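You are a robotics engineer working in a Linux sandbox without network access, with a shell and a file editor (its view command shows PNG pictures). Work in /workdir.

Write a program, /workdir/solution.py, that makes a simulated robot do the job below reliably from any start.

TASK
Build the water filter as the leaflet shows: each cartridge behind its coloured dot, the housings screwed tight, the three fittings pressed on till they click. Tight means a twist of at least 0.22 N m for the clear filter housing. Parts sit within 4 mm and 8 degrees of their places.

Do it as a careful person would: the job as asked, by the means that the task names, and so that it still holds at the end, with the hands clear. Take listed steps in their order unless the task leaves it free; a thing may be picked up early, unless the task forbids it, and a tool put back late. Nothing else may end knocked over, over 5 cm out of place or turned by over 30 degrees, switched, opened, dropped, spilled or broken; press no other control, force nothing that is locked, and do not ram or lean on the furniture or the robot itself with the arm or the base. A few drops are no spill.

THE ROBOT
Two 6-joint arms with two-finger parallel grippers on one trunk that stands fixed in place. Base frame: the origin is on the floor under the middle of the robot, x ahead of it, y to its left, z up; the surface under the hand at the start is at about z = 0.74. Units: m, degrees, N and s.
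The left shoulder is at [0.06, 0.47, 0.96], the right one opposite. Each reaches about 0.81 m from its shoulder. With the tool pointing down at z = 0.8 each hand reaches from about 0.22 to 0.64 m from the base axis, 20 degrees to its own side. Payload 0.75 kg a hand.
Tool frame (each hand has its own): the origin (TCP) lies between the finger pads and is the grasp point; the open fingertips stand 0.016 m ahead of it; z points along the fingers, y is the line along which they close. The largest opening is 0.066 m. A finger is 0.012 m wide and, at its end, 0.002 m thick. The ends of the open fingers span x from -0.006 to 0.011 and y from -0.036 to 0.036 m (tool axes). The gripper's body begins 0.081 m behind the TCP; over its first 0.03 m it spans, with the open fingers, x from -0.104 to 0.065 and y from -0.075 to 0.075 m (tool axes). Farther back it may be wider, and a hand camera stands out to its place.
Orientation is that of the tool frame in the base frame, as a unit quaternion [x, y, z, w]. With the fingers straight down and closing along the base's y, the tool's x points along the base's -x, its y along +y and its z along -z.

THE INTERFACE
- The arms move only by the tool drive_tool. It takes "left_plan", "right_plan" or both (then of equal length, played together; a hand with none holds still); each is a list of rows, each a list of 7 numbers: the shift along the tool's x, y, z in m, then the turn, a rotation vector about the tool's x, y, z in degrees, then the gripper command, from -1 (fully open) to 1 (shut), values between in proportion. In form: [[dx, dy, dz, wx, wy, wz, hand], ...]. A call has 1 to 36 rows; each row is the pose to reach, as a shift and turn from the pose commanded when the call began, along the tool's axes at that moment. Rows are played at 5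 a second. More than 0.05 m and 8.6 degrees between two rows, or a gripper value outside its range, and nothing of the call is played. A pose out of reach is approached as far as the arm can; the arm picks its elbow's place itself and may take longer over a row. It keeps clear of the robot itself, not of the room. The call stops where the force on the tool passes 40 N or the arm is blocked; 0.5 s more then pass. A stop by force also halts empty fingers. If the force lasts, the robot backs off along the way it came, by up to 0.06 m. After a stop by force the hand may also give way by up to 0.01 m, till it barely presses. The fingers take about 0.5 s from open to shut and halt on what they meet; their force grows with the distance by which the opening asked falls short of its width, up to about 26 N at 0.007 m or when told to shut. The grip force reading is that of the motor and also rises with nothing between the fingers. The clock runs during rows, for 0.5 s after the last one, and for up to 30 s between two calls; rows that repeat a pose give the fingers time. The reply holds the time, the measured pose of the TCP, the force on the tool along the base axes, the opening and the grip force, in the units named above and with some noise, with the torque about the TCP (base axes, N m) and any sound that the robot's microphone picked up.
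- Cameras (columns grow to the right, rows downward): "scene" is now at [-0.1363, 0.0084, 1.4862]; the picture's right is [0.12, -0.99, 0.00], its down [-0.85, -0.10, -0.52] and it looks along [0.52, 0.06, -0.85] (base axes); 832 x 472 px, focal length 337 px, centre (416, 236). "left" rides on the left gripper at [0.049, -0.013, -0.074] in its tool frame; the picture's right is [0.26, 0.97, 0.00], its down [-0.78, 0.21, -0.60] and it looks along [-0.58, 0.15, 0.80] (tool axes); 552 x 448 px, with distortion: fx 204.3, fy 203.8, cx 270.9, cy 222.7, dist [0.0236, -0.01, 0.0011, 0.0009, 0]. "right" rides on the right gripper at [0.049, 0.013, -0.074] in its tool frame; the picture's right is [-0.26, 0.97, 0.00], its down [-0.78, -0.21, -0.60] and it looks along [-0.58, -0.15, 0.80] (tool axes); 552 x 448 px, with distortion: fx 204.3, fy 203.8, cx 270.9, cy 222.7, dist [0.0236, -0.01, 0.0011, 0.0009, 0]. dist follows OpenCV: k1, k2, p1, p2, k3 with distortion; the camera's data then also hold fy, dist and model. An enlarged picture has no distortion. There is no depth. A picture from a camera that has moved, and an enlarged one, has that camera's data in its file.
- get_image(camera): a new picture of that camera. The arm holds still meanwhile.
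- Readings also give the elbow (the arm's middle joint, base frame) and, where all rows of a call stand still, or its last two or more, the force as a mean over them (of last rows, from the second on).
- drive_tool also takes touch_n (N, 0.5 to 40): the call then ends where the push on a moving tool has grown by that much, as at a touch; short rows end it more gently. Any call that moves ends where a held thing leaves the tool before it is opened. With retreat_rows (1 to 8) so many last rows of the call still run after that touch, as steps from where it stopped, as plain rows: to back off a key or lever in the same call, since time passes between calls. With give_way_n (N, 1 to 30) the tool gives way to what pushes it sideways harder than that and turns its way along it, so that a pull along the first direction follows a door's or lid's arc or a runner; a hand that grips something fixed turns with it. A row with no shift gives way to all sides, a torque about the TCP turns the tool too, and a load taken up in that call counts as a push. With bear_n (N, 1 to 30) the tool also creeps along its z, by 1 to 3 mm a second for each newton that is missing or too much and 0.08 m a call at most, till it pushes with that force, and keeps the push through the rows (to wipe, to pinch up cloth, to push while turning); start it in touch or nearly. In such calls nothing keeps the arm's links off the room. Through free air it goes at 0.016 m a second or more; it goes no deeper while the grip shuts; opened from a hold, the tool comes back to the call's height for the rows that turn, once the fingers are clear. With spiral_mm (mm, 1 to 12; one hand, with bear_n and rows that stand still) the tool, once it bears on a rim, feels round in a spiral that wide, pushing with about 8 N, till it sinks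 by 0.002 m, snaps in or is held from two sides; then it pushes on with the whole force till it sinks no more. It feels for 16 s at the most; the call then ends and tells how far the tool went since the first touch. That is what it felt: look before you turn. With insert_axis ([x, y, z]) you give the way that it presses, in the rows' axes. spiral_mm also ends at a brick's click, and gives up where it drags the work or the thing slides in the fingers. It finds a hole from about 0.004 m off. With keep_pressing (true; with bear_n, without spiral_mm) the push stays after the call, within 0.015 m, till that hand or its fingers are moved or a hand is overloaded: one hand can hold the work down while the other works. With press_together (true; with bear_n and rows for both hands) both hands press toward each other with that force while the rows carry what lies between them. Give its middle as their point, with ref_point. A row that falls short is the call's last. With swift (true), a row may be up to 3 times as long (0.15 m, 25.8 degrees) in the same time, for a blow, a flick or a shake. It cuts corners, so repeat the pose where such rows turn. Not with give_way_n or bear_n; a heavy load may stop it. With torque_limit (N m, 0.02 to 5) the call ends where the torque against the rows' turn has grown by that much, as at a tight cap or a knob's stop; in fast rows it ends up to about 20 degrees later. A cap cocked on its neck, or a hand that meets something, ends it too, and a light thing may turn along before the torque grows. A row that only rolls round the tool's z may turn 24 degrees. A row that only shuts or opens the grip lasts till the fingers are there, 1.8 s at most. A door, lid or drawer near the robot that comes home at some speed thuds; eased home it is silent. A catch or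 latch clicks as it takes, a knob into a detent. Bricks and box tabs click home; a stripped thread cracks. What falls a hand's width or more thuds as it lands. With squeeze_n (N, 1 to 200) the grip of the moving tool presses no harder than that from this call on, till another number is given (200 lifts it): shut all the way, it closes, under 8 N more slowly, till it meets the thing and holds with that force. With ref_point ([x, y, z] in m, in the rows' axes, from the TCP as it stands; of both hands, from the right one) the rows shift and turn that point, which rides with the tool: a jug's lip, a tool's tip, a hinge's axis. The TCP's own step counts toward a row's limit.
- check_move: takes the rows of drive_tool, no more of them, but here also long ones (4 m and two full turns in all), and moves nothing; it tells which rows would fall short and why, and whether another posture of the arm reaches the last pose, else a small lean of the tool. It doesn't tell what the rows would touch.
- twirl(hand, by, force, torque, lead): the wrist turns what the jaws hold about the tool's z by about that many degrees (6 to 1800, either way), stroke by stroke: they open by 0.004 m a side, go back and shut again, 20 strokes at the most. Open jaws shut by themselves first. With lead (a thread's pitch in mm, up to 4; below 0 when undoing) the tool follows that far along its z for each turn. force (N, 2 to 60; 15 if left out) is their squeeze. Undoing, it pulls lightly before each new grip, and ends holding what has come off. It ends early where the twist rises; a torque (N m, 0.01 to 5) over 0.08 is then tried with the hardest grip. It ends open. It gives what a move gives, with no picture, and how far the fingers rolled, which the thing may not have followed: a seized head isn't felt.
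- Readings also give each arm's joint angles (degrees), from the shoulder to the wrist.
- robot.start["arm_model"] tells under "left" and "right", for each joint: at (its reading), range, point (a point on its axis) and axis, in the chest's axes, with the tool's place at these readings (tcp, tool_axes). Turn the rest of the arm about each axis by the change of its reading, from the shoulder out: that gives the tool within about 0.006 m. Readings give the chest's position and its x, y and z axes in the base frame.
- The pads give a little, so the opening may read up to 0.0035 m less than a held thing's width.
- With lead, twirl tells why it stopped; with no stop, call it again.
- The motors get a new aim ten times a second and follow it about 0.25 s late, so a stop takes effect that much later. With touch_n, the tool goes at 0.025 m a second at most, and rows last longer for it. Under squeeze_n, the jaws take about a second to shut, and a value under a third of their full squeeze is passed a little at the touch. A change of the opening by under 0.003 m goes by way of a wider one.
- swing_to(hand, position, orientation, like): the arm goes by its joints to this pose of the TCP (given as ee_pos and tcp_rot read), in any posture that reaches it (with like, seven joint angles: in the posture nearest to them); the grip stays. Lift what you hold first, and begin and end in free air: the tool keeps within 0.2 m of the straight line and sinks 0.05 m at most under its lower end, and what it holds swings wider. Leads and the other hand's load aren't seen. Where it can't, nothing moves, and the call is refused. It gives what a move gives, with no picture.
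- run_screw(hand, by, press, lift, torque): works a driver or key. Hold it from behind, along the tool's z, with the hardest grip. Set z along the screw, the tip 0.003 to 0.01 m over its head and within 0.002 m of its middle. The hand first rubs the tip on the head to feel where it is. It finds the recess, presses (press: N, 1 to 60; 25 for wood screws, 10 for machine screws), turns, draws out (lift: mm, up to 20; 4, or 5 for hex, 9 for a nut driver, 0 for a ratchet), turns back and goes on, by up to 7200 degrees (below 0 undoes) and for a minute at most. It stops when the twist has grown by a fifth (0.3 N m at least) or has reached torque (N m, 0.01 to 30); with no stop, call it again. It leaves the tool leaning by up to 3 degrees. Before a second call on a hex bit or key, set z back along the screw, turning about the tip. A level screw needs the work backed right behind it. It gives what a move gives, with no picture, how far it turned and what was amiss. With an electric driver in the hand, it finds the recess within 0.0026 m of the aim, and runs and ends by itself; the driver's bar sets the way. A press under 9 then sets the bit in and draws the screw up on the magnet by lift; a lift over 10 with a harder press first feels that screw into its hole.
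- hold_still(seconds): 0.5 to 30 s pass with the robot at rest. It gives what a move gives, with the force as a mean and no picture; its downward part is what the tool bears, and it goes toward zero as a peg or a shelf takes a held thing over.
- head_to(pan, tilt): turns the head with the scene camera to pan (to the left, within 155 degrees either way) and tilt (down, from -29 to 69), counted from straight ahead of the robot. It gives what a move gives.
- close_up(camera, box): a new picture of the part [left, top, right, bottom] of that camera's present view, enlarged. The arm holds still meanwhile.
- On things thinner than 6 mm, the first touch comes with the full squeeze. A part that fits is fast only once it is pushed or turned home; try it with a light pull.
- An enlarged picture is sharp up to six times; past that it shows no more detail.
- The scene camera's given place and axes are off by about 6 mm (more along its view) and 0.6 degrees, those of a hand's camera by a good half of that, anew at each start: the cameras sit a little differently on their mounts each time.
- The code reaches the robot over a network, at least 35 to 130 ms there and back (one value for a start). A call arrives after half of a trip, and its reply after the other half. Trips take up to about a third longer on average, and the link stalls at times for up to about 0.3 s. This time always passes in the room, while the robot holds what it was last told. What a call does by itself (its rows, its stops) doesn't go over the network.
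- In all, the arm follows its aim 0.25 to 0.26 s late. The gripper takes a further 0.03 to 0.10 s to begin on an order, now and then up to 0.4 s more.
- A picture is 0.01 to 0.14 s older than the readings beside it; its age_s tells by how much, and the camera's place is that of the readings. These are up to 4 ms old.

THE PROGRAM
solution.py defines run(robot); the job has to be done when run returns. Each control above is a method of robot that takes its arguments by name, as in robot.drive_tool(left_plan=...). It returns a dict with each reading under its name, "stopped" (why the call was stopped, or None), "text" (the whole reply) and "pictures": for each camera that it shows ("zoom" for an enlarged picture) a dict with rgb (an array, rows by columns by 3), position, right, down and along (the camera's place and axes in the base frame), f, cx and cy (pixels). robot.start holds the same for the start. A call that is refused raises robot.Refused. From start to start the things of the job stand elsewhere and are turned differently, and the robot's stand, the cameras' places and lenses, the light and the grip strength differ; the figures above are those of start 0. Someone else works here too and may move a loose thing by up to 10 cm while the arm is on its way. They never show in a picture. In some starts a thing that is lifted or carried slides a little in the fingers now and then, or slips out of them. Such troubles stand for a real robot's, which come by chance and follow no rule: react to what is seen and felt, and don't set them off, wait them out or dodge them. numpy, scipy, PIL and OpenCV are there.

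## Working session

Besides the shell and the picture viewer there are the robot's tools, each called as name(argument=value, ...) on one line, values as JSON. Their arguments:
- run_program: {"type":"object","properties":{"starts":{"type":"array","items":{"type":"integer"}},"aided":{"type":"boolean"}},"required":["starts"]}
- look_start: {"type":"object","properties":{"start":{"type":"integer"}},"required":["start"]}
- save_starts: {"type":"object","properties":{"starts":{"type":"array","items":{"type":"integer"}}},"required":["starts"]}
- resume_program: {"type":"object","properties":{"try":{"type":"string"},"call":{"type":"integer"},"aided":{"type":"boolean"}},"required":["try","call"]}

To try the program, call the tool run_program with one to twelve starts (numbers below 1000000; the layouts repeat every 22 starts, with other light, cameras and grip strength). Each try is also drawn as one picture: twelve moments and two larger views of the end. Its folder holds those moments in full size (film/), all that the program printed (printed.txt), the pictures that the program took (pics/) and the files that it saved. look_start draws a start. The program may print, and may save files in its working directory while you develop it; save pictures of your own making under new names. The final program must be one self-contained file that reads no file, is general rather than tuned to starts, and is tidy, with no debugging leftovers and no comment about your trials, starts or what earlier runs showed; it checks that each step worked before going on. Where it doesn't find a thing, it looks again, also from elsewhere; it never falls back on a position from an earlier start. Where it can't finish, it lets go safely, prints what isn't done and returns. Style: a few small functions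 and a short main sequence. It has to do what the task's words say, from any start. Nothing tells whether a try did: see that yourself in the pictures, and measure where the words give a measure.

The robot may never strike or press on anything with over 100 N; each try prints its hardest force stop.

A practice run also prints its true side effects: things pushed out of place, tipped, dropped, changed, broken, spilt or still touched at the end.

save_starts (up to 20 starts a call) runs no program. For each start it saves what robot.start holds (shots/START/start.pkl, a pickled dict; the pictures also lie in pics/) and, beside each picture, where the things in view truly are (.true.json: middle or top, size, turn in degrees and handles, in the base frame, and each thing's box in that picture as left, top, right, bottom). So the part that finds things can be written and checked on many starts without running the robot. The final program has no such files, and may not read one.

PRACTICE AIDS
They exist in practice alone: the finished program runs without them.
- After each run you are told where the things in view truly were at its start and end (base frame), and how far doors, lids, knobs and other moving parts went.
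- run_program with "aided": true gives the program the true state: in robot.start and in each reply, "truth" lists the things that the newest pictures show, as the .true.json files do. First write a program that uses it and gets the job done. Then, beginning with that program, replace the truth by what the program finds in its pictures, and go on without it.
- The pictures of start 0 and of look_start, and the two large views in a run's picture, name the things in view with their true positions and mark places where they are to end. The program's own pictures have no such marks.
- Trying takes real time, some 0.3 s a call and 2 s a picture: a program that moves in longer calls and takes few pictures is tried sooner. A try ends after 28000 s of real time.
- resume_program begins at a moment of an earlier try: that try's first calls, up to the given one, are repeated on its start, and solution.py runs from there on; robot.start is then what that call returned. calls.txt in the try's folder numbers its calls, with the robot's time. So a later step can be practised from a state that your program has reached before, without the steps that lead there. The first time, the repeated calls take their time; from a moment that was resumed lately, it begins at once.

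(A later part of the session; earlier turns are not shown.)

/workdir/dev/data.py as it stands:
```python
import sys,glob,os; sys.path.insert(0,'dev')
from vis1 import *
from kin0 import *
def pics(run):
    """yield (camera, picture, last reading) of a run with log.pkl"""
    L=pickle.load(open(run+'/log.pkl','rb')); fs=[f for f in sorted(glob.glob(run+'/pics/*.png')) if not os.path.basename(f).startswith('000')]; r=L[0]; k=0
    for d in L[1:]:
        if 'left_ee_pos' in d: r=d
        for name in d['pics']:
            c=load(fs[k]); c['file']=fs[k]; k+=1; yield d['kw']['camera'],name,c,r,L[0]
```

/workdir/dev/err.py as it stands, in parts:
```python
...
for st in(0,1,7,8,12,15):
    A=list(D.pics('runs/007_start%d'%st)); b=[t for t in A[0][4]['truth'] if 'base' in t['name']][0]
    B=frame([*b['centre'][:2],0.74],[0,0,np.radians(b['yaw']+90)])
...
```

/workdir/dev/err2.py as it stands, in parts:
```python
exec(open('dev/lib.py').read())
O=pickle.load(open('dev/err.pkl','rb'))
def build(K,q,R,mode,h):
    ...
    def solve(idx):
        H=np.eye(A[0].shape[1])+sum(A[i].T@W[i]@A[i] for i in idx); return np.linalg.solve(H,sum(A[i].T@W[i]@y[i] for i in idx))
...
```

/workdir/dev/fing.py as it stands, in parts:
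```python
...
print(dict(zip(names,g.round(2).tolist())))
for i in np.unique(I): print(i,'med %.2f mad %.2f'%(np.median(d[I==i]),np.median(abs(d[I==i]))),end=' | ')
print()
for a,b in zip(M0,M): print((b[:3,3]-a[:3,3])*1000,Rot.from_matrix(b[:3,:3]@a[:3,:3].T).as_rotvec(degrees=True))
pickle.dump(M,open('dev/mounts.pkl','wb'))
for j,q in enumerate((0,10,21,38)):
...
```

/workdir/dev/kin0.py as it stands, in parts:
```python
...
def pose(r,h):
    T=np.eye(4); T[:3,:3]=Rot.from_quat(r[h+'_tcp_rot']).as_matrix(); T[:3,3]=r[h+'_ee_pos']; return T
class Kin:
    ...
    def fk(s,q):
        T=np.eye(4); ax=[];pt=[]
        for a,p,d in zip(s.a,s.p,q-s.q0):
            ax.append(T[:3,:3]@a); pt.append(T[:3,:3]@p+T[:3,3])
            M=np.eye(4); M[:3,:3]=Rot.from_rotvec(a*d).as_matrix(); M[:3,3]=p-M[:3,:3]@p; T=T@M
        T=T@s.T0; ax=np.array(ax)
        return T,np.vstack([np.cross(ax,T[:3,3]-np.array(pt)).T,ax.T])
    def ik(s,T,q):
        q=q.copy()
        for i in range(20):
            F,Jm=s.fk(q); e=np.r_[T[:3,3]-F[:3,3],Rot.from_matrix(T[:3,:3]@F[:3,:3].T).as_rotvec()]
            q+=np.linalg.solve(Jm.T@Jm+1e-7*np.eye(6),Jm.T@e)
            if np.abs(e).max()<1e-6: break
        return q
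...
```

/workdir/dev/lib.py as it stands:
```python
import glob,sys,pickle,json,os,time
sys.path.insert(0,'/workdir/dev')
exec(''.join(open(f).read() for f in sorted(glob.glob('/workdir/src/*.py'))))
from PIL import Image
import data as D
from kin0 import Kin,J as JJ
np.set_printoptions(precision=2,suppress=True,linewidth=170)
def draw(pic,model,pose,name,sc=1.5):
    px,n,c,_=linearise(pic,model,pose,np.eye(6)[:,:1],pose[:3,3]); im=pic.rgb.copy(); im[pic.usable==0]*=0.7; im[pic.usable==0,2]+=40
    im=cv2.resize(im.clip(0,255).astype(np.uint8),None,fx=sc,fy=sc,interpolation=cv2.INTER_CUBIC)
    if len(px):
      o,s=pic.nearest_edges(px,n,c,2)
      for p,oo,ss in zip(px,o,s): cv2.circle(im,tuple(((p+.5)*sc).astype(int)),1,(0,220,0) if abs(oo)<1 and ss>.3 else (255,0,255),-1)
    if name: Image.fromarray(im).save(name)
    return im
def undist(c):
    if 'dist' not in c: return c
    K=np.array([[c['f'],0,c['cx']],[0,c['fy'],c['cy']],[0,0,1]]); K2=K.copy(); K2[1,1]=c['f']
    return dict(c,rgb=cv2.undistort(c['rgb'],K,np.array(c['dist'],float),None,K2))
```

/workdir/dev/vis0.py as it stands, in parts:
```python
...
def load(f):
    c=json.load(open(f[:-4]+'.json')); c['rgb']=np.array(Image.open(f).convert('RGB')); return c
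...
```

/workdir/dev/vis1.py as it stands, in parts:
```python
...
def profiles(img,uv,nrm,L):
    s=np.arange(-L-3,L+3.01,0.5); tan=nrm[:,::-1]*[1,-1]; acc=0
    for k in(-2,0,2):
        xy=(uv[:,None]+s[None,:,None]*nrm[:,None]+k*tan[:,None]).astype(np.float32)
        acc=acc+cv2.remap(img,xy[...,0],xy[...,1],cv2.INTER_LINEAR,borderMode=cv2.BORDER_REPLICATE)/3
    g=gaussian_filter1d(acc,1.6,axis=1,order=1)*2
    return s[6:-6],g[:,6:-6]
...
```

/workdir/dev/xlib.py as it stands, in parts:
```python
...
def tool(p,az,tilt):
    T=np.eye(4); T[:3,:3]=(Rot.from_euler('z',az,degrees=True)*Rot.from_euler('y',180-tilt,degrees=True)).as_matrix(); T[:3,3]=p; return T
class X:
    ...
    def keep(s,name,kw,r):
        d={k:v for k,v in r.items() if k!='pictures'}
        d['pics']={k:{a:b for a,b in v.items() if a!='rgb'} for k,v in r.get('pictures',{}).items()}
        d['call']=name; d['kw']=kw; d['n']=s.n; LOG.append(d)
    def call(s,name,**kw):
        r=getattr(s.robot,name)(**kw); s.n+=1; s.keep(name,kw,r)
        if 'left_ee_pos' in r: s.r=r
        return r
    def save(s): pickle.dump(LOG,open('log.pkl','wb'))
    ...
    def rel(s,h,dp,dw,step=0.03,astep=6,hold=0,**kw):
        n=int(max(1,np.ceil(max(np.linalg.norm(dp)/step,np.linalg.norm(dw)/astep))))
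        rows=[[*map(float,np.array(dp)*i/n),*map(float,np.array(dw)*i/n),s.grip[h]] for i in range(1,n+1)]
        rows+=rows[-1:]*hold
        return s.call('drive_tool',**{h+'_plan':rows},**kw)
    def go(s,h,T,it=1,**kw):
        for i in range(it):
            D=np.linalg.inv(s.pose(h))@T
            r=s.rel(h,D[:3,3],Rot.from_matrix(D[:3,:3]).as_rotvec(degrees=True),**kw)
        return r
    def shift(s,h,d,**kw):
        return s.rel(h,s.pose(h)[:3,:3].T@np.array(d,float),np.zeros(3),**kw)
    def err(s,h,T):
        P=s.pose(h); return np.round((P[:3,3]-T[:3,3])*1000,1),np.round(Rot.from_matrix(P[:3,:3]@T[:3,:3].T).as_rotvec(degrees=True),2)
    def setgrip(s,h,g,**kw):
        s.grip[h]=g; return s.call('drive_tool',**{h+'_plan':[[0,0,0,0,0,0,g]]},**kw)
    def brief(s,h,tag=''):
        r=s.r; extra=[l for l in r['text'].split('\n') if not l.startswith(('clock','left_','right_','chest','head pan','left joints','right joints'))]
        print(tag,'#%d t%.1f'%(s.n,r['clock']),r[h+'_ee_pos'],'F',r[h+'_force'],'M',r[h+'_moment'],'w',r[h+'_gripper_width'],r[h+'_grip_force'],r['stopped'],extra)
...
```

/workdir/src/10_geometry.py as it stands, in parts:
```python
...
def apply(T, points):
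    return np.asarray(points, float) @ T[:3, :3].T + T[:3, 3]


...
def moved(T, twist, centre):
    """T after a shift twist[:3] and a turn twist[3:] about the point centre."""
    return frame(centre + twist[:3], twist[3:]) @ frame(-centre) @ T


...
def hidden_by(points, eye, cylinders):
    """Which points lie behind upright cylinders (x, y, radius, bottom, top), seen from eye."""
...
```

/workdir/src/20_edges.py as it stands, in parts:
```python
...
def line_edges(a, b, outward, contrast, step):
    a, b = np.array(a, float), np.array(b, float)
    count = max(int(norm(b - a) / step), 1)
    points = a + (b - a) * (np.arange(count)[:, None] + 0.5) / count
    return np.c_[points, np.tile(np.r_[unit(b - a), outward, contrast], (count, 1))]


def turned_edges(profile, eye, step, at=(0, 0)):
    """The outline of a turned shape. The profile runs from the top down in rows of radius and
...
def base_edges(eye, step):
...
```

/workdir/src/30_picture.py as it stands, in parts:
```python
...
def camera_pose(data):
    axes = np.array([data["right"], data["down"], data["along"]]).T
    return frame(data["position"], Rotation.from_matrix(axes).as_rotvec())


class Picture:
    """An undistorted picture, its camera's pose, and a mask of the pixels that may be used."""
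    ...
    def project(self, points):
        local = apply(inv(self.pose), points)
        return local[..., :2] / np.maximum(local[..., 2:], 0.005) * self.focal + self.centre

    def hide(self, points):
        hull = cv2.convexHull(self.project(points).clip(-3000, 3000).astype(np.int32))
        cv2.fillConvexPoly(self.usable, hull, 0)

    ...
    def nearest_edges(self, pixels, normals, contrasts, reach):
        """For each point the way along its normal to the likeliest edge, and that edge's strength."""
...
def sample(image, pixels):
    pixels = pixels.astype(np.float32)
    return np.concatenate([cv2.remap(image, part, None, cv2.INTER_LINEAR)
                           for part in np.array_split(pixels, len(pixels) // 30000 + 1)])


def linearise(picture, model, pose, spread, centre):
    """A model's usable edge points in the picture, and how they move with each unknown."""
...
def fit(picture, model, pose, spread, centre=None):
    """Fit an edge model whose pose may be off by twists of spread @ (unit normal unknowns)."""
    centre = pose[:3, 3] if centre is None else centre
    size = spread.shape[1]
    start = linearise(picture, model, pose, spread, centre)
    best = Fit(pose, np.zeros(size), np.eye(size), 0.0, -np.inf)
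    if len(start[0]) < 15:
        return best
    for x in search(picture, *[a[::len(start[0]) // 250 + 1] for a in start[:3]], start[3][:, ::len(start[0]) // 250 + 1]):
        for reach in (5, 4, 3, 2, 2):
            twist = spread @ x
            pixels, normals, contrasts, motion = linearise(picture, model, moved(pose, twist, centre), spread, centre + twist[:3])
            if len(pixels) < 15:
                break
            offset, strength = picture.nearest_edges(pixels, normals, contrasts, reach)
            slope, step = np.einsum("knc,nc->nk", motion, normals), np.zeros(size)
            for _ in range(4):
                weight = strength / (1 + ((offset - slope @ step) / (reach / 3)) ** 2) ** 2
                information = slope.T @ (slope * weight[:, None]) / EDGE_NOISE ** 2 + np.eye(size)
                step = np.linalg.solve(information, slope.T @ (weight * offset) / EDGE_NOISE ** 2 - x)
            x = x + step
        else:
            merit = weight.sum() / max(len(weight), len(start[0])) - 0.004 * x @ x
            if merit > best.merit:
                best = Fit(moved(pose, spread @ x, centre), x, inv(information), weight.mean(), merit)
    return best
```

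View /workdir/pics/a.png

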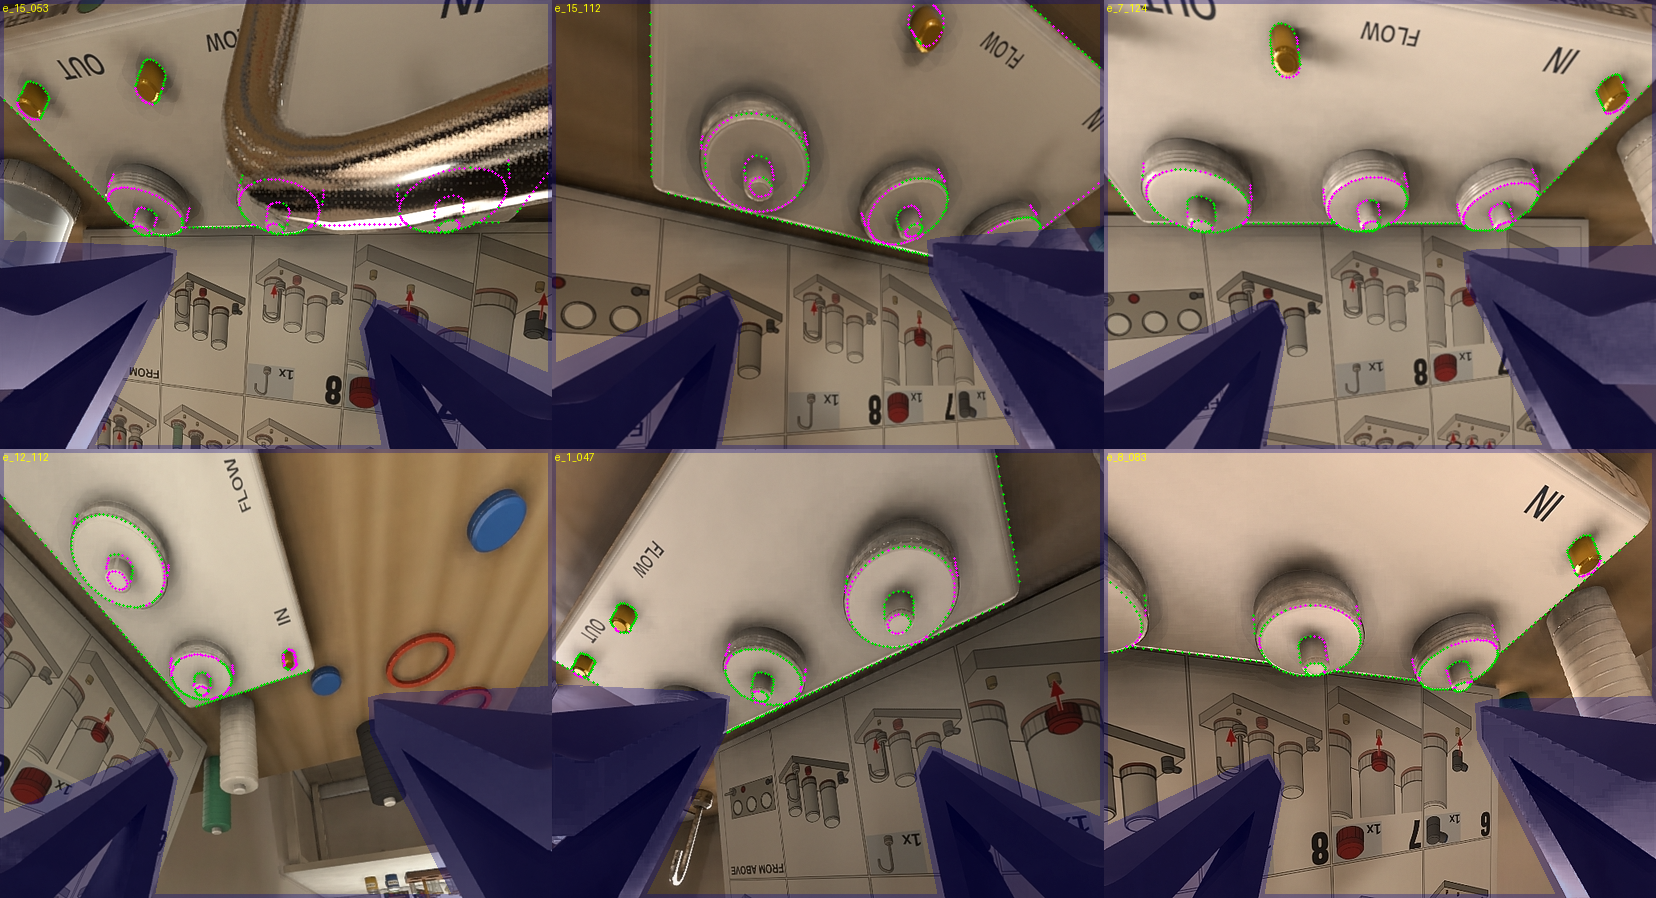

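```bash
cd /workdir; cat > dev/ba3.py <<'EOF'
exec(open('dev/lib.py').read())
O=pickle.load(open('dev/err.pkl','rb'))
cs=[]
for st in(0,1,7,8,12,15):
    for h in('left','right'):
        cs+=[(st,h,c) for cam,name,c,r,s in D.pics('runs/007_start%d'%st) if cam==h and name=='zoom']
mts=pickle.load(open('dev/mounts.pkl','rb'))
names='H bx by bR bH pR pt pH sx s1 s2 s3 sR sc sH e1 e2 L W bS bS2'.split()
g=np.array([28,22,83,21.7,43,5.8,4.4,55,-42,100,-40,-100,4.4,1.2,40,3.4,3.4,125,60,23,22.8]); free=np.ones(len(g),bool); free[[7,9,17,18]]=False; g0=g.copy()
def model(g,eye,step=0.002):
    H,bx,by,bR,bH,pR,pt,pH,sx,s1,s2,s3,sR,sc,sH,e1,e2,L,W,bS,bS2=g; E=[]
    def add(e,i): E.append(np.c_[e,np.full(len(e),i)])
    def tur(prof,at,i0,st=step):
        for k in range(len(prof)):
            p=[(r,z,a if j==k else None,b if j==k else None) for j,(r,z,a,b) in enumerate(prof)]
            for m,pp in enumerate(([(r,z,a,None) for r,z,a,b in p],[(r,z,None,b) for r,z,a,b in p])): add(turned_edges(pp,eye,st,at),i0+k*2+m)
    for y in(by,0,-by):
        tur([(bR,bH,ANY,ANY),(bS,bH-1.7,ANY,None),(bS,bH-4,ANY,None),(bS2,H+4,ANY,None),(bS2,H,ANY,None)],(bx/1e3,y/1e3),100)
        tur([(pt,pH,ANY,ANY),(pR,pH-1.4,ANY,None),(pR,bH,ANY,None)],(bx/1e3,y/1e3),200)
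    for y in(s1,s2,s3): tur([(sR-sc,sH,BRASS,None),(sR,sH-sc,BRASS,None),(sR,H,BRASS,None)],(sx/1e3,y/1e3),300,step*.6)
    SL=np.array([W,L,H])/1e3
    for axis, side in ((0, 1), (0, -1), (1, 1), (1, -1)):
        outward, along = side * np.eye(3)[axis], np.eye(3)[1 - axis] * ((.054,.119)[1 - axis])
        beyond = eye @ outward - SLAB[axis]
        if beyond<0:
            el=np.degrees(np.arctan2(eye[2]-.028,-beyond)); ob=el>45
            mid=outward*(SL[axis]-e1/1e3*(not ob))+(0,0,SL[2]-e2/1e3*ob); add(line_edges(mid-along,mid+along,outward,LIGHT,step*1.5),400+int(el//10)*10)
    E=np.vstack(E); return E
solid = [(*at, *size) for at in BOSSES for size in ((0.0212, 0.028, 0.042), (0.0048, 0.043, 0.054))]
P=[];Ts=[]
for (st,h,c),o in zip(cs,O):
    s=o[6]; R=o[2]; M=mts[[0,1,7,8,12,15].index(st)*2+(h=='right')]
    M0=inv(D.pose(s,h))@camera_pose(s['pics'][h]); p=Picture(c,R@M0)
    for sd in(1,-1): p.hide(apply(R,(FINGER_HULL+(0,.033,0))*(1,sd,1)))
    S=np.diag([.006]*3+[.045]*3); p2=Picture(c,R@M0); f=fit(p,lambda e,T:base_edges(e,.003),o[4][0],S*.8,R[:3,3]); P.append(p);Ts.append(f.pose)
for it,reach in enumerate([4,3,3,3,2,2,2]):
    HH=np.zeros((len(g),len(g))); bb=np.zeros(len(g)); st_=[]; stats=[]
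    for k,(p,T) in enumerate(zip(P,Ts)):
        eye=apply(inv(T),p.pose[:3,3]); E=model(g,eye); keep=~hidden_by(E[:,:3],eye,solid)&(sample(p.usable,p.project(apply(T,E[:,:3]))[None])[0]>0)
        px,n,c,mo=linearise(p,lambda e,T:E[keep],T,np.diag([.01]*3+[.05]*3),T[:3,3]); assert len(px)==keep.sum()
        off,sg=p.nearest_edges(px,n,c,reach); A=np.einsum('knc,nc->nk',mo,n); G=np.zeros((len(px),len(g)))
        for j in np.nonzero(free)[0]:
            for hh in(1e-3,-1e-3):
                g2=g.copy(); g2[j]+=hh; E2=model(g2,eye)
                if len(E2)==len(E): G[:,j]=((p.project(apply(T,E2[keep,:3]))-px)*n).sum(1)/hh; break
        w=sg/(1+(off/(reach/3))**2)**2; Ai=inv(A.T@(A*w[:,None])+np.eye(6)); AG=A.T@(G*w[:,None]); Ab=A.T@(w*off)
        HH+=G.T@(G*w[:,None])-AG.T@Ai@AG; bb+=G.T@(w*off)-AG.T@Ai@Ab; st_.append((Ai,AG,Ab))
        s_,gr=D.profiles(p.rgb,px+off[:,None]*n,n,1); stats.append(np.c_[E[keep,10],off,sg,-gr[:,2].mean(1)*3])
    dg=np.linalg.solve(HH+np.eye(len(g))*5,bb)*free*1.5; g=g+dg
    Ts=[moved(T,np.diag([.01]*3+[.05]*3)@(Ai@(Ab*1.5-AG@dg)),T[:3,3]) for T,(Ai,AG,Ab) in zip(Ts,st_)]
    print(dict(zip(names,g.round(2).tolist()))) if it>4 else 0
S=np.vstack(stats)
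for i in np.unique(S[:,0]):
    s=S[S[:,0]==i]; ok=s[:,2]>.3
    print(int(i),len(s),'strong %.2f'%ok.mean(),'med %.2f mad %.2f'%(np.median(s[ok,1]),np.median(abs(s[ok,1]))),'lighter inside %.2f'%(s[ok,3]>0).mean())
EOF
time python3 dev/ba3.py
```

```text
Still running in the background as job /tmp/bash_jobs.1000/35adbac6e527 (pid 1653).
```

```bash
cat /tmp/bash_jobs.1000/35adbac6e527/stdout /tmp/bash_jobs.1000/35adbac6e527/stderr
```

```text
{'H': 28.01, 'bx': 21.69, 'by': 83.04, 'bR': 22.09, 'bH': 42.85, 'pR': 5.84, 'pt': 4.64, 'pH': 55.0, 'sx': -42.32, 's1': 100.0, 's2': -39.92, 's3': -99.99, 'sR': 4.34, 'sc': 0.44, 'sH': 38.3, 'e1': 3.29, 'e2': 3.33, 'L': 125.0, 'W': 60.0, 'bS': 22.71, 'bS2': 23.09}
{'H': 28.0, 'bx': 21.69, 'by': 83.04, 'bR': 22.1, 'bH': 42.82, 'pR': 5.83, 'pt': 4.63, 'pH': 55.0, 'sx': -42.32, 's1': 100.0, 's2': -39.92, 's3': -99.99, 'sR': 4.34, 'sc': 0.43, 'sH': 38.29, 'e1': 3.29, 'e2': 3.33, 'L': 125.0, 'W': 60.0, 'bS': 22.72, 'bS2': 23.09}
100 7068 strong 0.97 med -0.04 mad 0.26 lighter inside 0.98
101 9766 strong 0.94 med 0.13 mad 0.65 lighter inside 0.87
102 2548 strong 0.99 med -0.12 mad 0.39 lighter inside 0.99
104 1733 strong 0.96 med -0.18 mad 0.71 lighter inside 0.87
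106 1279 strong 0.90 med 0.05 mad 0.52 lighter inside 0.66
108 7950 strong 0.81 med 0.03 mad 0.29 lighter inside 0.21
200 1080 strong 0.99 med -0.07 mad 0.20 lighter inside 0.98
201 3350 strong 0.94 med 0.13 mad 0.61 lighter inside 0.87
202 3581 strong 0.96 med 0.04 mad 0.36 lighter inside 0.53
204 2088 strong 0.94 med -0.13 mad 0.27 lighter inside 0.08
300 318 strong 0.90 med -0.07 mad 0.25 lighter inside 0.01
302 5159 strong 0.97 med 0.01 mad 0.24 lighter inside 0.01
304 2241 strong 0.99 med -0.21 mad 0.29 lighter inside 0.00
420 80 strong 0.96 med -0.08 mad 0.15 lighter inside 1.00
430 1824 strong 0.97 med 0.01 mad 0.11 lighter inside 1.00
440 3208 strong 0.99 med 0.03 mad 0.09 lighter inside 1.00
450 2529 strong 1.00 med 0.00 mad 0.07 lighter inside 1.00
460 240 strong 0.97 med -0.02 mad 0.10 lighter inside 1.00
470 386 strong 0.99 med -0.11 mad 0.13 lighter inside 1.00
480 338 strong 0.98 med -0.06 mad 0.13 lighter inside 1.00

real	11m21.432s
user	8m49.672s
sys	0m6.946s
```

```bash
cd /workdir
cat > dev/e4.py <<'EOF'
def run(robot):
    x=X(robot); h='right'; K=Kin(robot.start,h)
    try:
        x.go('left',tool([0.28,0.38,1.05],-20,0))
        T=tool([0.45,-0.05,0.93],45,30)
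        r=x.call('swing_to',hand=h,position=list(T[:3,3]),orientation=list(Rot.from_matrix(T[:3,:3]).as_quat())); x.brief(h,'swing'); print(x.err(h,T))
        qm=lambda: K.ik(x.pose(h),np.radians(np.array(x.r[h+'_joint angles'])[J]))
        q0=K.ik(T,qm()); C=T
        for i in range(3): x.call('hold_still',seconds=1); print('hold',np.degrees(q0-qm()))
        for a in list(np.arange(.25,2.1,.25))+[2,2]+list(np.arange(1.75,-2.6,-.25))+[-2.5,-2.5]+list(np.arange(-2.25,1.1,.25)):
            q=q0+np.radians(a); T2=K.fk(q)[0]; Dm=np.linalg.inv(C)@T2; C=T2
            x.rel(h,Dm[:3,3],Rot.from_matrix(Dm[:3,:3]).as_rotvec(degrees=True)); print(a,np.degrees(qm()-q0),np.degrees(q-qm()),x.r[h+'_force'])
        # stiffness on the table
        x.setgrip(h,1)
        x.go(h,tool([0.38,-0.17,0.99],45,10)); x.go(h,tool([0.385,-0.17,0.78],45,0),it=2)
        for i in range(12): x.shift(h,[0,0,-0.005]); x.brief(h,'press')
        x.shift(h,[0,0,0.1])
        # push the base from its right end
        x.go(h,tool([0.42,-0.13,0.92],0,0)); x.go(h,tool([0.41,-0.145,0.775],0,0),it=2)
        for i in range(14): x.shift(h,[0,0.008,0]); x.brief(h,'push')
        x.shift(h,[0,0,0.1])
    finally: x.save()
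EOF
cat dev/xlib.py dev/kin0.py dev/e4.py > solution.py
```

```text
(no output)
```

run_program(starts=[7])

```text
start 7: the program ran to its end; ended at 82 s after 84 calls; force stops 2, the hardest at 43 N; side effects: none; picture: runs/008_start7/film.png
truly, at the start (base frame, m): water filter base middle [0.448, -0.006, 0.767], turned -89.0 degrees; orange sealing ring middle [0.359, 0.241, 0.743], turned -2.0 degrees; white cartridge middle [0.443, 0.187, 0.79], turned -123.0 degrees; blue end piece middle [0.234, -0.005, 0.746], turned -7.0 degrees; orange sealing ring middle [0.267, 0.266, 0.743], turned 5.0 degrees; black cartridge middle [0.374, 0.171, 0.79], turned 74.0 degrees; blue end piece middle [0.251, 0.047, 0.746], turned 82.0 degrees; orange sealing ring middle [0.247, 0.126, 0.743], turned 80.0 degrees; green cartridge middle [0.434, 0.28, 0.79], turned 124.0 degrees; blue end piece middle [0.342, -0.019, 0.746], turned 84.0 degrees; clear filter housing middle [0.476, -0.197, 0.802], turned 89.0 degrees; clear filter housing middle [0.45, -0.297, 0.802], turned 78.0 degrees; clear filter housing middle [0.308, -0.089, 0.802], turned 106.0 degrees; grey inlet elbow middle [0.381, -0.292, 0.755], turned -151.0 degrees; red flow knob middle [0.313, -0.283, 0.75], turned -115.0 degrees; swan neck spout middle [0.26, -0.223, 0.81], turned -95.0 degrees
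truly, at the end (base frame, m): water filter base middle [0.448, -0.006, 0.767], turned -89.0 degrees; orange sealing ring middle [0.359, 0.241, 0.743], turned -2.0 degrees; white cartridge middle [0.443, 0.187, 0.79], turned -123.0 degrees; blue end piece middle [0.234, -0.005, 0.746], turned -7.0 degrees; orange sealing ring middle [0.267, 0.266, 0.743], turned 5.0 degrees; black cartridge middle [0.374, 0.171, 0.79], turned 74.0 degrees; blue end piece middle [0.251, 0.047, 0.746], turned 82.0 degrees; orange sealing ring middle [0.247, 0.126, 0.743], turned 80.0 degrees; green cartridge middle [0.434, 0.28, 0.79], turned 124.0 degrees; blue end piece middle [0.342, -0.019, 0.746], turned 84.0 degrees; clear filter housing middle [0.443, -0.209, 0.802], turned 90.0 degrees; clear filter housing middle [0.45, -0.297, 0.802], turned 78.0 degrees; clear filter housing middle [0.308, -0.089, 0.802], turned 106.0 degrees; grey inlet elbow middle [0.381, -0.292, 0.755], turned -151.0 degrees; red flow knob middle [0.313, -0.283, 0.75], turned -115.0 degrees; swan neck spout middle [0.26, -0.223, 0.81], turned -95.0 degrees
 ['stops so far: 1, the hardest at 43 N']
press #65 t62.0 [0.3906, -0.1666, 0.7561] F [-10.6, -11.3, 25.2] M [-0.16, 0.18, 0.01] w 0.0 0.0 None ['stops so far: 1, the hardest at 43 N']
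push #70 t69.0 [0.4163, -0.1368, 0.7912] F [-7.5, -5.8, 30.4] M [-1.52, -0.74, -0.34] w 0.0 0.1 None ['stops so far: 1, the hardest at 43 N']
push #71 t69.8 [0.4183, -0.1339, 0.7914] F [-9.2, -8.7, 34.0] M [-1.92, -0.83, -0.53] w 0.0 0.0 None ['stops so far: 1, the hardest at 43 N']
push #72 t70.7 [0.4209, -0.1275, 0.7932] F [-7.4, -7.6, 33.6] M [-1.92, -0.68, -0.46] w 0.0 0.1 None ['stops so far: 1, the hardest at 43 N']
push #73 t71.5 [0.419, -0.1145, 0.7952] F [-6.0, -5.5, 33.6] M [-2.19, -0.54, -0.33] w 0.0 0.1 None ['stops so far: 1, the hardest at 43 N']
push #74 t72.3 [0.4124, -0.0975, 0.7953] F [-5.6, -3.5, 33.4] M [-2.26, -0.6, -0.27] w 0.0006 1.6 None ['stops so far: 1, the hardest at 43 N']
push #75 t73.1 [0.4128, -0.0967, 0.7953] F [-10.9, -10.4, 36.3] M [-1.32, -0.11, -0.08] w 0.0017 4.5 None ['stops so far: 1, the hardest at 43 N']
push #76 t74.0 [0.4128, -0.0957, 0.7956] F [1.2, 0.2, 6.6] M [-0.29, 0.11, -0.05] w 0.0031 0.9 stopped in row 1 (right hand): the force on the tool passed its limit at 42 N (the readings are from after the stop); the commanded pose is now the measured one ['stops so far: 2, the hardest at 43 N', 'stopped in row 1 (right hand): the force on the tool passed its limit at 42 N (the readings are from after the stop); the commanded pose is now the measured one']
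push #77 t75.3 [0.4126, -0.0877, 0.7993] F [-3.4, -2.7, 0.6] M [0.05, -0.06, 0.06] w 0.0001 19.6 None ['stops so far: 2, the hardest at 43 N']
push #78 t76.1 [0.4124, -0.0802, 0.7991] F [-1.9, -2.9, 0.6] M [0.03, -0.09, 0.02] w 0.0001 20.1 None ['stops so far: 2, the hardest at 43 N']
push #79 t76.9 [0.413, -0.0732, 0.7986] F [-3.1, -2.8, 0.2] M [0.04, -0.09, 0.0] w 0.0001 19.5 None ['stops so far: 2, the hardest at 43 N']
push #80 t77.7 [0.4123, -0.0648, 0.7988] F [-3.4, -3.4, 0.3] M [0.0, -0.04, 0.01] w 0.0001 19.6 None ['stops so far: 2, the hardest at 43 N']
push #81 t78.5 [0.4134, -0.0572, 0.7992] F [-3.1, -2.7, 0.5] M [0.04, -0.04, 0.0] w 0.0001 20.0 None ['stops so far: 2, the hardest at 43 N']
push #82 t79.3 [0.4143, -0.0496, 0.7983] F [-3.5, -3.2, 1.6] M [0.05, -0.04, 0.0] w 0.0001 19.9 None ['stops so far: 2, the hardest at 43 N']
push #83 t80.1 [0.4133, -0.0409, 0.7987] F [-4.2, -3.4, 0.1] M [0.04, -0.02, 0.03] w 0.0001 20.1 None ['stops so far: 2, the hardest at 43 N']
```

```bash
cd /workdir; cat runs/$(ls runs | tail -1)/printed.txt | head -52
```

```text
swing #2 t4.8 [0.4465, -0.0512, 0.9236] F [-0.7, -1.9, -0.3] M [-0.01, 0.02, -0.04] w 0.0662 0.2 None []
(array([-3.5, -1.2, -6.4]), array([-0.76,  1.01, -0.19]))
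hold [-0.16 -0.4  -0.21 -0.08 -0.64 -0.35]
hold [-0.15 -0.43 -0.21 -0.08 -0.62 -0.33]
hold [-0.14 -0.45 -0.21 -0.09 -0.59 -0.32]
0.25 [0.18 0.45 0.56 0.08 0.33 0.48] [ 0.07 -0.2  -0.31  0.17 -0.08 -0.23] [0.5, -0.4, 1.7]
0.5 [0.35 0.9  0.74 0.25 0.66 0.53] [ 0.15 -0.4  -0.24  0.25 -0.16 -0.03] [-0.8, -1.3, 1.2]
0.75 [0.67 1.17 1.   0.81 0.79 0.63] [ 0.08 -0.42 -0.25 -0.06 -0.04  0.12] [-1.0, -0.3, 1.2]
1.0 [0.86 1.23 1.57 0.8  0.64 0.87] [ 0.14 -0.23 -0.57  0.2   0.36  0.13] [-0.3, -1.0, 0.0]
1.25 [1.06 1.49 1.58 1.48 0.99 0.72] [ 0.19 -0.24 -0.33 -0.23  0.26  0.53] [0.1, -0.2, 0.6]
1.5 [1.33 1.65 1.93 1.39 1.22 1.24] [ 0.17 -0.15 -0.43  0.11  0.28  0.26] [0.4, 0.0, 0.4]
1.75 [1.78 1.88 2.1  1.54 1.66 2.16] [-0.03 -0.13 -0.35  0.21  0.09 -0.41] [-0.1, 0.0, 0.5]
2.0 [1.89 2.23 2.38 1.89 1.8  2.  ] [ 0.11 -0.23 -0.38  0.11  0.2   0.  ] [-0.3, -0.2, 0.9]
2 [1.9  2.24 2.41 1.88 1.76 2.01] [ 0.1  -0.24 -0.41  0.12  0.24 -0.01] [-0.2, -0.1, -0.1]
2 [1.93 2.32 2.26 1.78 2.01 2.15] [ 0.07 -0.32 -0.26  0.22 -0.01 -0.15] [-1.0, -0.7, 0.6]
1.75 [1.91 2.29 2.4  1.68 1.69 2.04] [-0.16 -0.54 -0.65  0.07  0.06 -0.29] [-1.8, -1.4, 0.9]
1.5 [1.65 2.29 2.28 1.51 1.38 1.94] [-0.15 -0.79 -0.78 -0.01  0.12 -0.44] [-1.0, -0.7, 0.8]
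1.25 [1.2  2.25 1.92 1.49 1.16 0.99] [ 0.05 -1.   -0.67 -0.24  0.09  0.26] [-1.4, -2.0, -0.9]
1.0 [1.09 2.33 1.38 1.09 1.41 0.95] [-0.09 -1.33 -0.38 -0.09 -0.41  0.05] [0.8, 1.2, 0.2]
0.75 [0.91 2.24 1.46 0.67 0.83 0.82] [-0.16 -1.49 -0.71  0.08 -0.08 -0.07] [0.6, 0.4, -1.1]
0.5 [0.69 2.28 1.12 0.44 0.87 0.74] [-0.19 -1.78 -0.62  0.06 -0.37 -0.24] [-0.8, -0.4, -1.8]
0.25 [0.45 2.1  1.1  0.18 0.59 0.35] [-0.2  -1.85 -0.85  0.07 -0.34 -0.1 ] [2.0, 1.4, -0.9]
0.0 [ 0.04  2.01  0.68  0.26  0.52 -0.16] [-0.04 -2.01 -0.68 -0.26 -0.52  0.16] [0.7, 0.2, -1.6]
-0.25 [-0.07  1.79  0.47 -0.22  0.34 -0.08] [-0.18 -2.04 -0.72 -0.03 -0.59 -0.17] [1.1, 1.4, -1.7]
-0.5 [-0.47  1.54  0.03 -0.28 -0.05 -0.43] [-0.03 -2.04 -0.53 -0.22 -0.45 -0.07] [0.6, 0.5, -2.2]
-0.75 [-0.68  1.39 -0.07 -0.6  -0.56 -0.53] [-0.07 -2.14 -0.68 -0.15 -0.19 -0.22] [1.3, 0.9, -1.1]
-1.0 [-0.93  1.13 -0.26 -0.97 -0.7  -0.62] [-0.07 -2.13 -0.74 -0.03 -0.3  -0.38] [0.6, 1.9, -1.4]
-1.25 [-1.17  0.98 -0.9  -1.18 -0.65 -1.37] [-0.08 -2.23 -0.35 -0.07 -0.6   0.12] [0.0, 0.6, 0.1]
-1.5 [-1.41  0.61 -0.95 -1.44 -1.41 -1.32] [-0.09 -2.11 -0.55 -0.06 -0.09 -0.18] [2.4, 2.4, -0.6]
-1.75 [-1.56  0.45 -1.14 -1.66 -1.48 -1.54] [-0.19 -2.2  -0.61 -0.09 -0.27 -0.21] [0.1, 1.4, -1.6]
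-2.0 [-1.81  0.21 -1.6  -1.81 -1.45 -1.82] [-0.19 -2.21 -0.4  -0.19 -0.55 -0.18] [0.8, 1.6, -1.4]
-2.25 [-2.07 -0.09 -1.61 -1.98 -1.78 -2.02] [-0.18 -2.16 -0.64 -0.27 -0.47 -0.23] [0.7, 1.6, -1.0]
-2.5 [-2.38 -0.2  -1.98 -2.46 -2.12 -2.3 ] [-0.12 -2.3  -0.52 -0.04 -0.38 -0.2 ] [1.0, 1.1, -1.0]
-2.5 [-2.39 -0.21 -2.06 -2.5  -2.04 -2.18] [-0.11 -2.29 -0.44  0.   -0.46 -0.32] [0.2, 0.5, -1.3]
-2.5 [-2.37 -0.23 -2.1  -2.51 -1.98 -2.16] [-0.13 -2.27 -0.4   0.01 -0.52 -0.34] [0.3, 1.0, -1.8]
-2.25 [-2.3  -0.3  -1.98 -2.33 -2.22 -2.18] [ 0.05 -1.95 -0.27  0.08 -0.03 -0.07] [0.6, 1.2, -1.3]
-2.0 [-2.01 -0.31 -2.04 -2.12 -1.78 -1.72] [ 0.01 -1.69  0.04  0.12 -0.22 -0.28] [0.5, -0.2, -0.1]
-1.75 [-1.71 -0.27 -1.96 -2.18 -1.54 -1.35] [-0.04 -1.48  0.21  0.43 -0.21 -0.4 ] [3.0, 0.9, 0.5]
-1.5 [-1.68 -0.34 -1.36 -1.65 -1.62 -1.4 ] [ 0.18 -1.16 -0.14  0.15  0.12 -0.1 ] [1.2, 1.6, -0.7]
-1.25 [-1.5  -0.29 -0.94 -1.21 -1.48 -1.54] [ 0.25 -0.96 -0.31 -0.04  0.23  0.29] [0.6, 1.6, -0.1]
-1.0 [-1.11 -0.31 -0.68 -1.36 -1.12 -1.02] [ 0.11 -0.69 -0.32  0.36  0.12  0.02] [0.6, 0.7, 0.3]
-0.75 [-1.05 -0.29 -0.69 -0.52 -0.5  -1.21] [ 0.3  -0.46 -0.06 -0.23 -0.25  0.46] [0.3, 0.9, 0.6]
-0.5 [-0.57 -0.25 -0.26 -0.69 -0.52 -0.47] [ 0.07 -0.25 -0.24  0.19  0.02 -0.03] [0.5, -0.5, 0.1]
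-0.25 [-0.42  0.04 -0.08 -0.39 -0.09 -0.52] [ 0.17 -0.29 -0.17  0.14 -0.16  0.27] [0.6, 0.8, 1.0]
0.0 [-0.15  0.06  0.58  0.06 -0.2  -0.29] [ 0.15 -0.06 -0.58 -0.06  0.2   0.29] [-1.3, 0.0, 0.6]
0.25 [ 0.13  0.4   0.61  0.23  0.22 -0.18] [ 0.12 -0.15 -0.36  0.02  0.03  0.43] [0.3, -0.7, 0.4]
0.5 [0.36 0.73 0.84 0.28 0.52 0.01] [ 0.14 -0.23 -0.34  0.22 -0.02  0.49] [-0.3, -0.9, 0.6]
0.75 [0.65 0.86 1.26 0.46 0.57 0.77] [ 0.1  -0.11 -0.51  0.29  0.18 -0.02] [0.4, 0.0, 1.6]
1.0 [0.94 1.09 1.54 0.92 0.73 0.84] [ 0.06 -0.09 -0.54  0.08  0.27  0.16] [0.1, -1.0, 1.2]
press #54 t52.8 [0.3858, -0.1722, 0.7747] F [-2.1, -2.0, 1.1] M [-0.02, 0.04, -0.01] w 0.0 19.2 None []
press #55 t53.6 [0.386, -0.1718, 0.7713] F [-1.9, -0.8, 0.8] M [-0.05, 0.03, 0.03] w 0.0 18.9 None []
press #56 t54.4 [0.386, -0.1708, 0.7694] F [-3.0, -3.4, 5.0] M [-0.09, -0.36, -0.15] w 0.0 19.4 None []
```

```bash
cd /workdir; ls; ls src dev runs; wc src/*.py dev/*.py
```

```text
dev
pics
runs
shots
solution.py
src
start0
dev:
an1.py
ba1.py
ba2.py
ba3.py
data.py
e1.py
e2.py
e3.py
e4.py
err.pkl
err.py
err2.py
fing.py
kin0.py
lib.py
m.py
mounts.pkl
vis0.py
vis1.py
xlib.py

runs:
001_start0
003_start0
004_start1
005_start0
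006_start0
007_start0
007_start1
007_start12
007_start15
007_start7
007_start8
008_start7

src:
00_head.py
10_geometry.py
20_edges.py
25_shapes.py
30_picture.py
   12    50   384 src/00_head.py
   47   211  1522 src/10_geometry.py
   65   562  3727 src/20_edges.py
   11   147   867 src/25_shapes.py
  127   878  7117 src/30_picture.py
    8    31   553 dev/an1.py
   14    39  1142 dev/ba1.py
   61   214  4014 dev/ba2.py
   55   242  3873 dev/ba3.py
   10    52   499 dev/data.py
   19    36   944 dev/e1.py
   30    61  1737 dev/e2.py
   25    68  1780 dev/e3.py
   22    66  1369 dev/e4.py
   21    71  1465 dev/err.py
   27   142  1933 dev/err2.py
   48   165  3511 dev/fing.py
   26    74  1412 dev/kin0.py
   19    63  1019 dev/lib.py
   11    46   591 dev/m.py
   18    59   912 dev/vis0.py
   50   128  2814 dev/vis1.py
   51   170  2941 dev/xlib.py
  777  3575 46126 total
```

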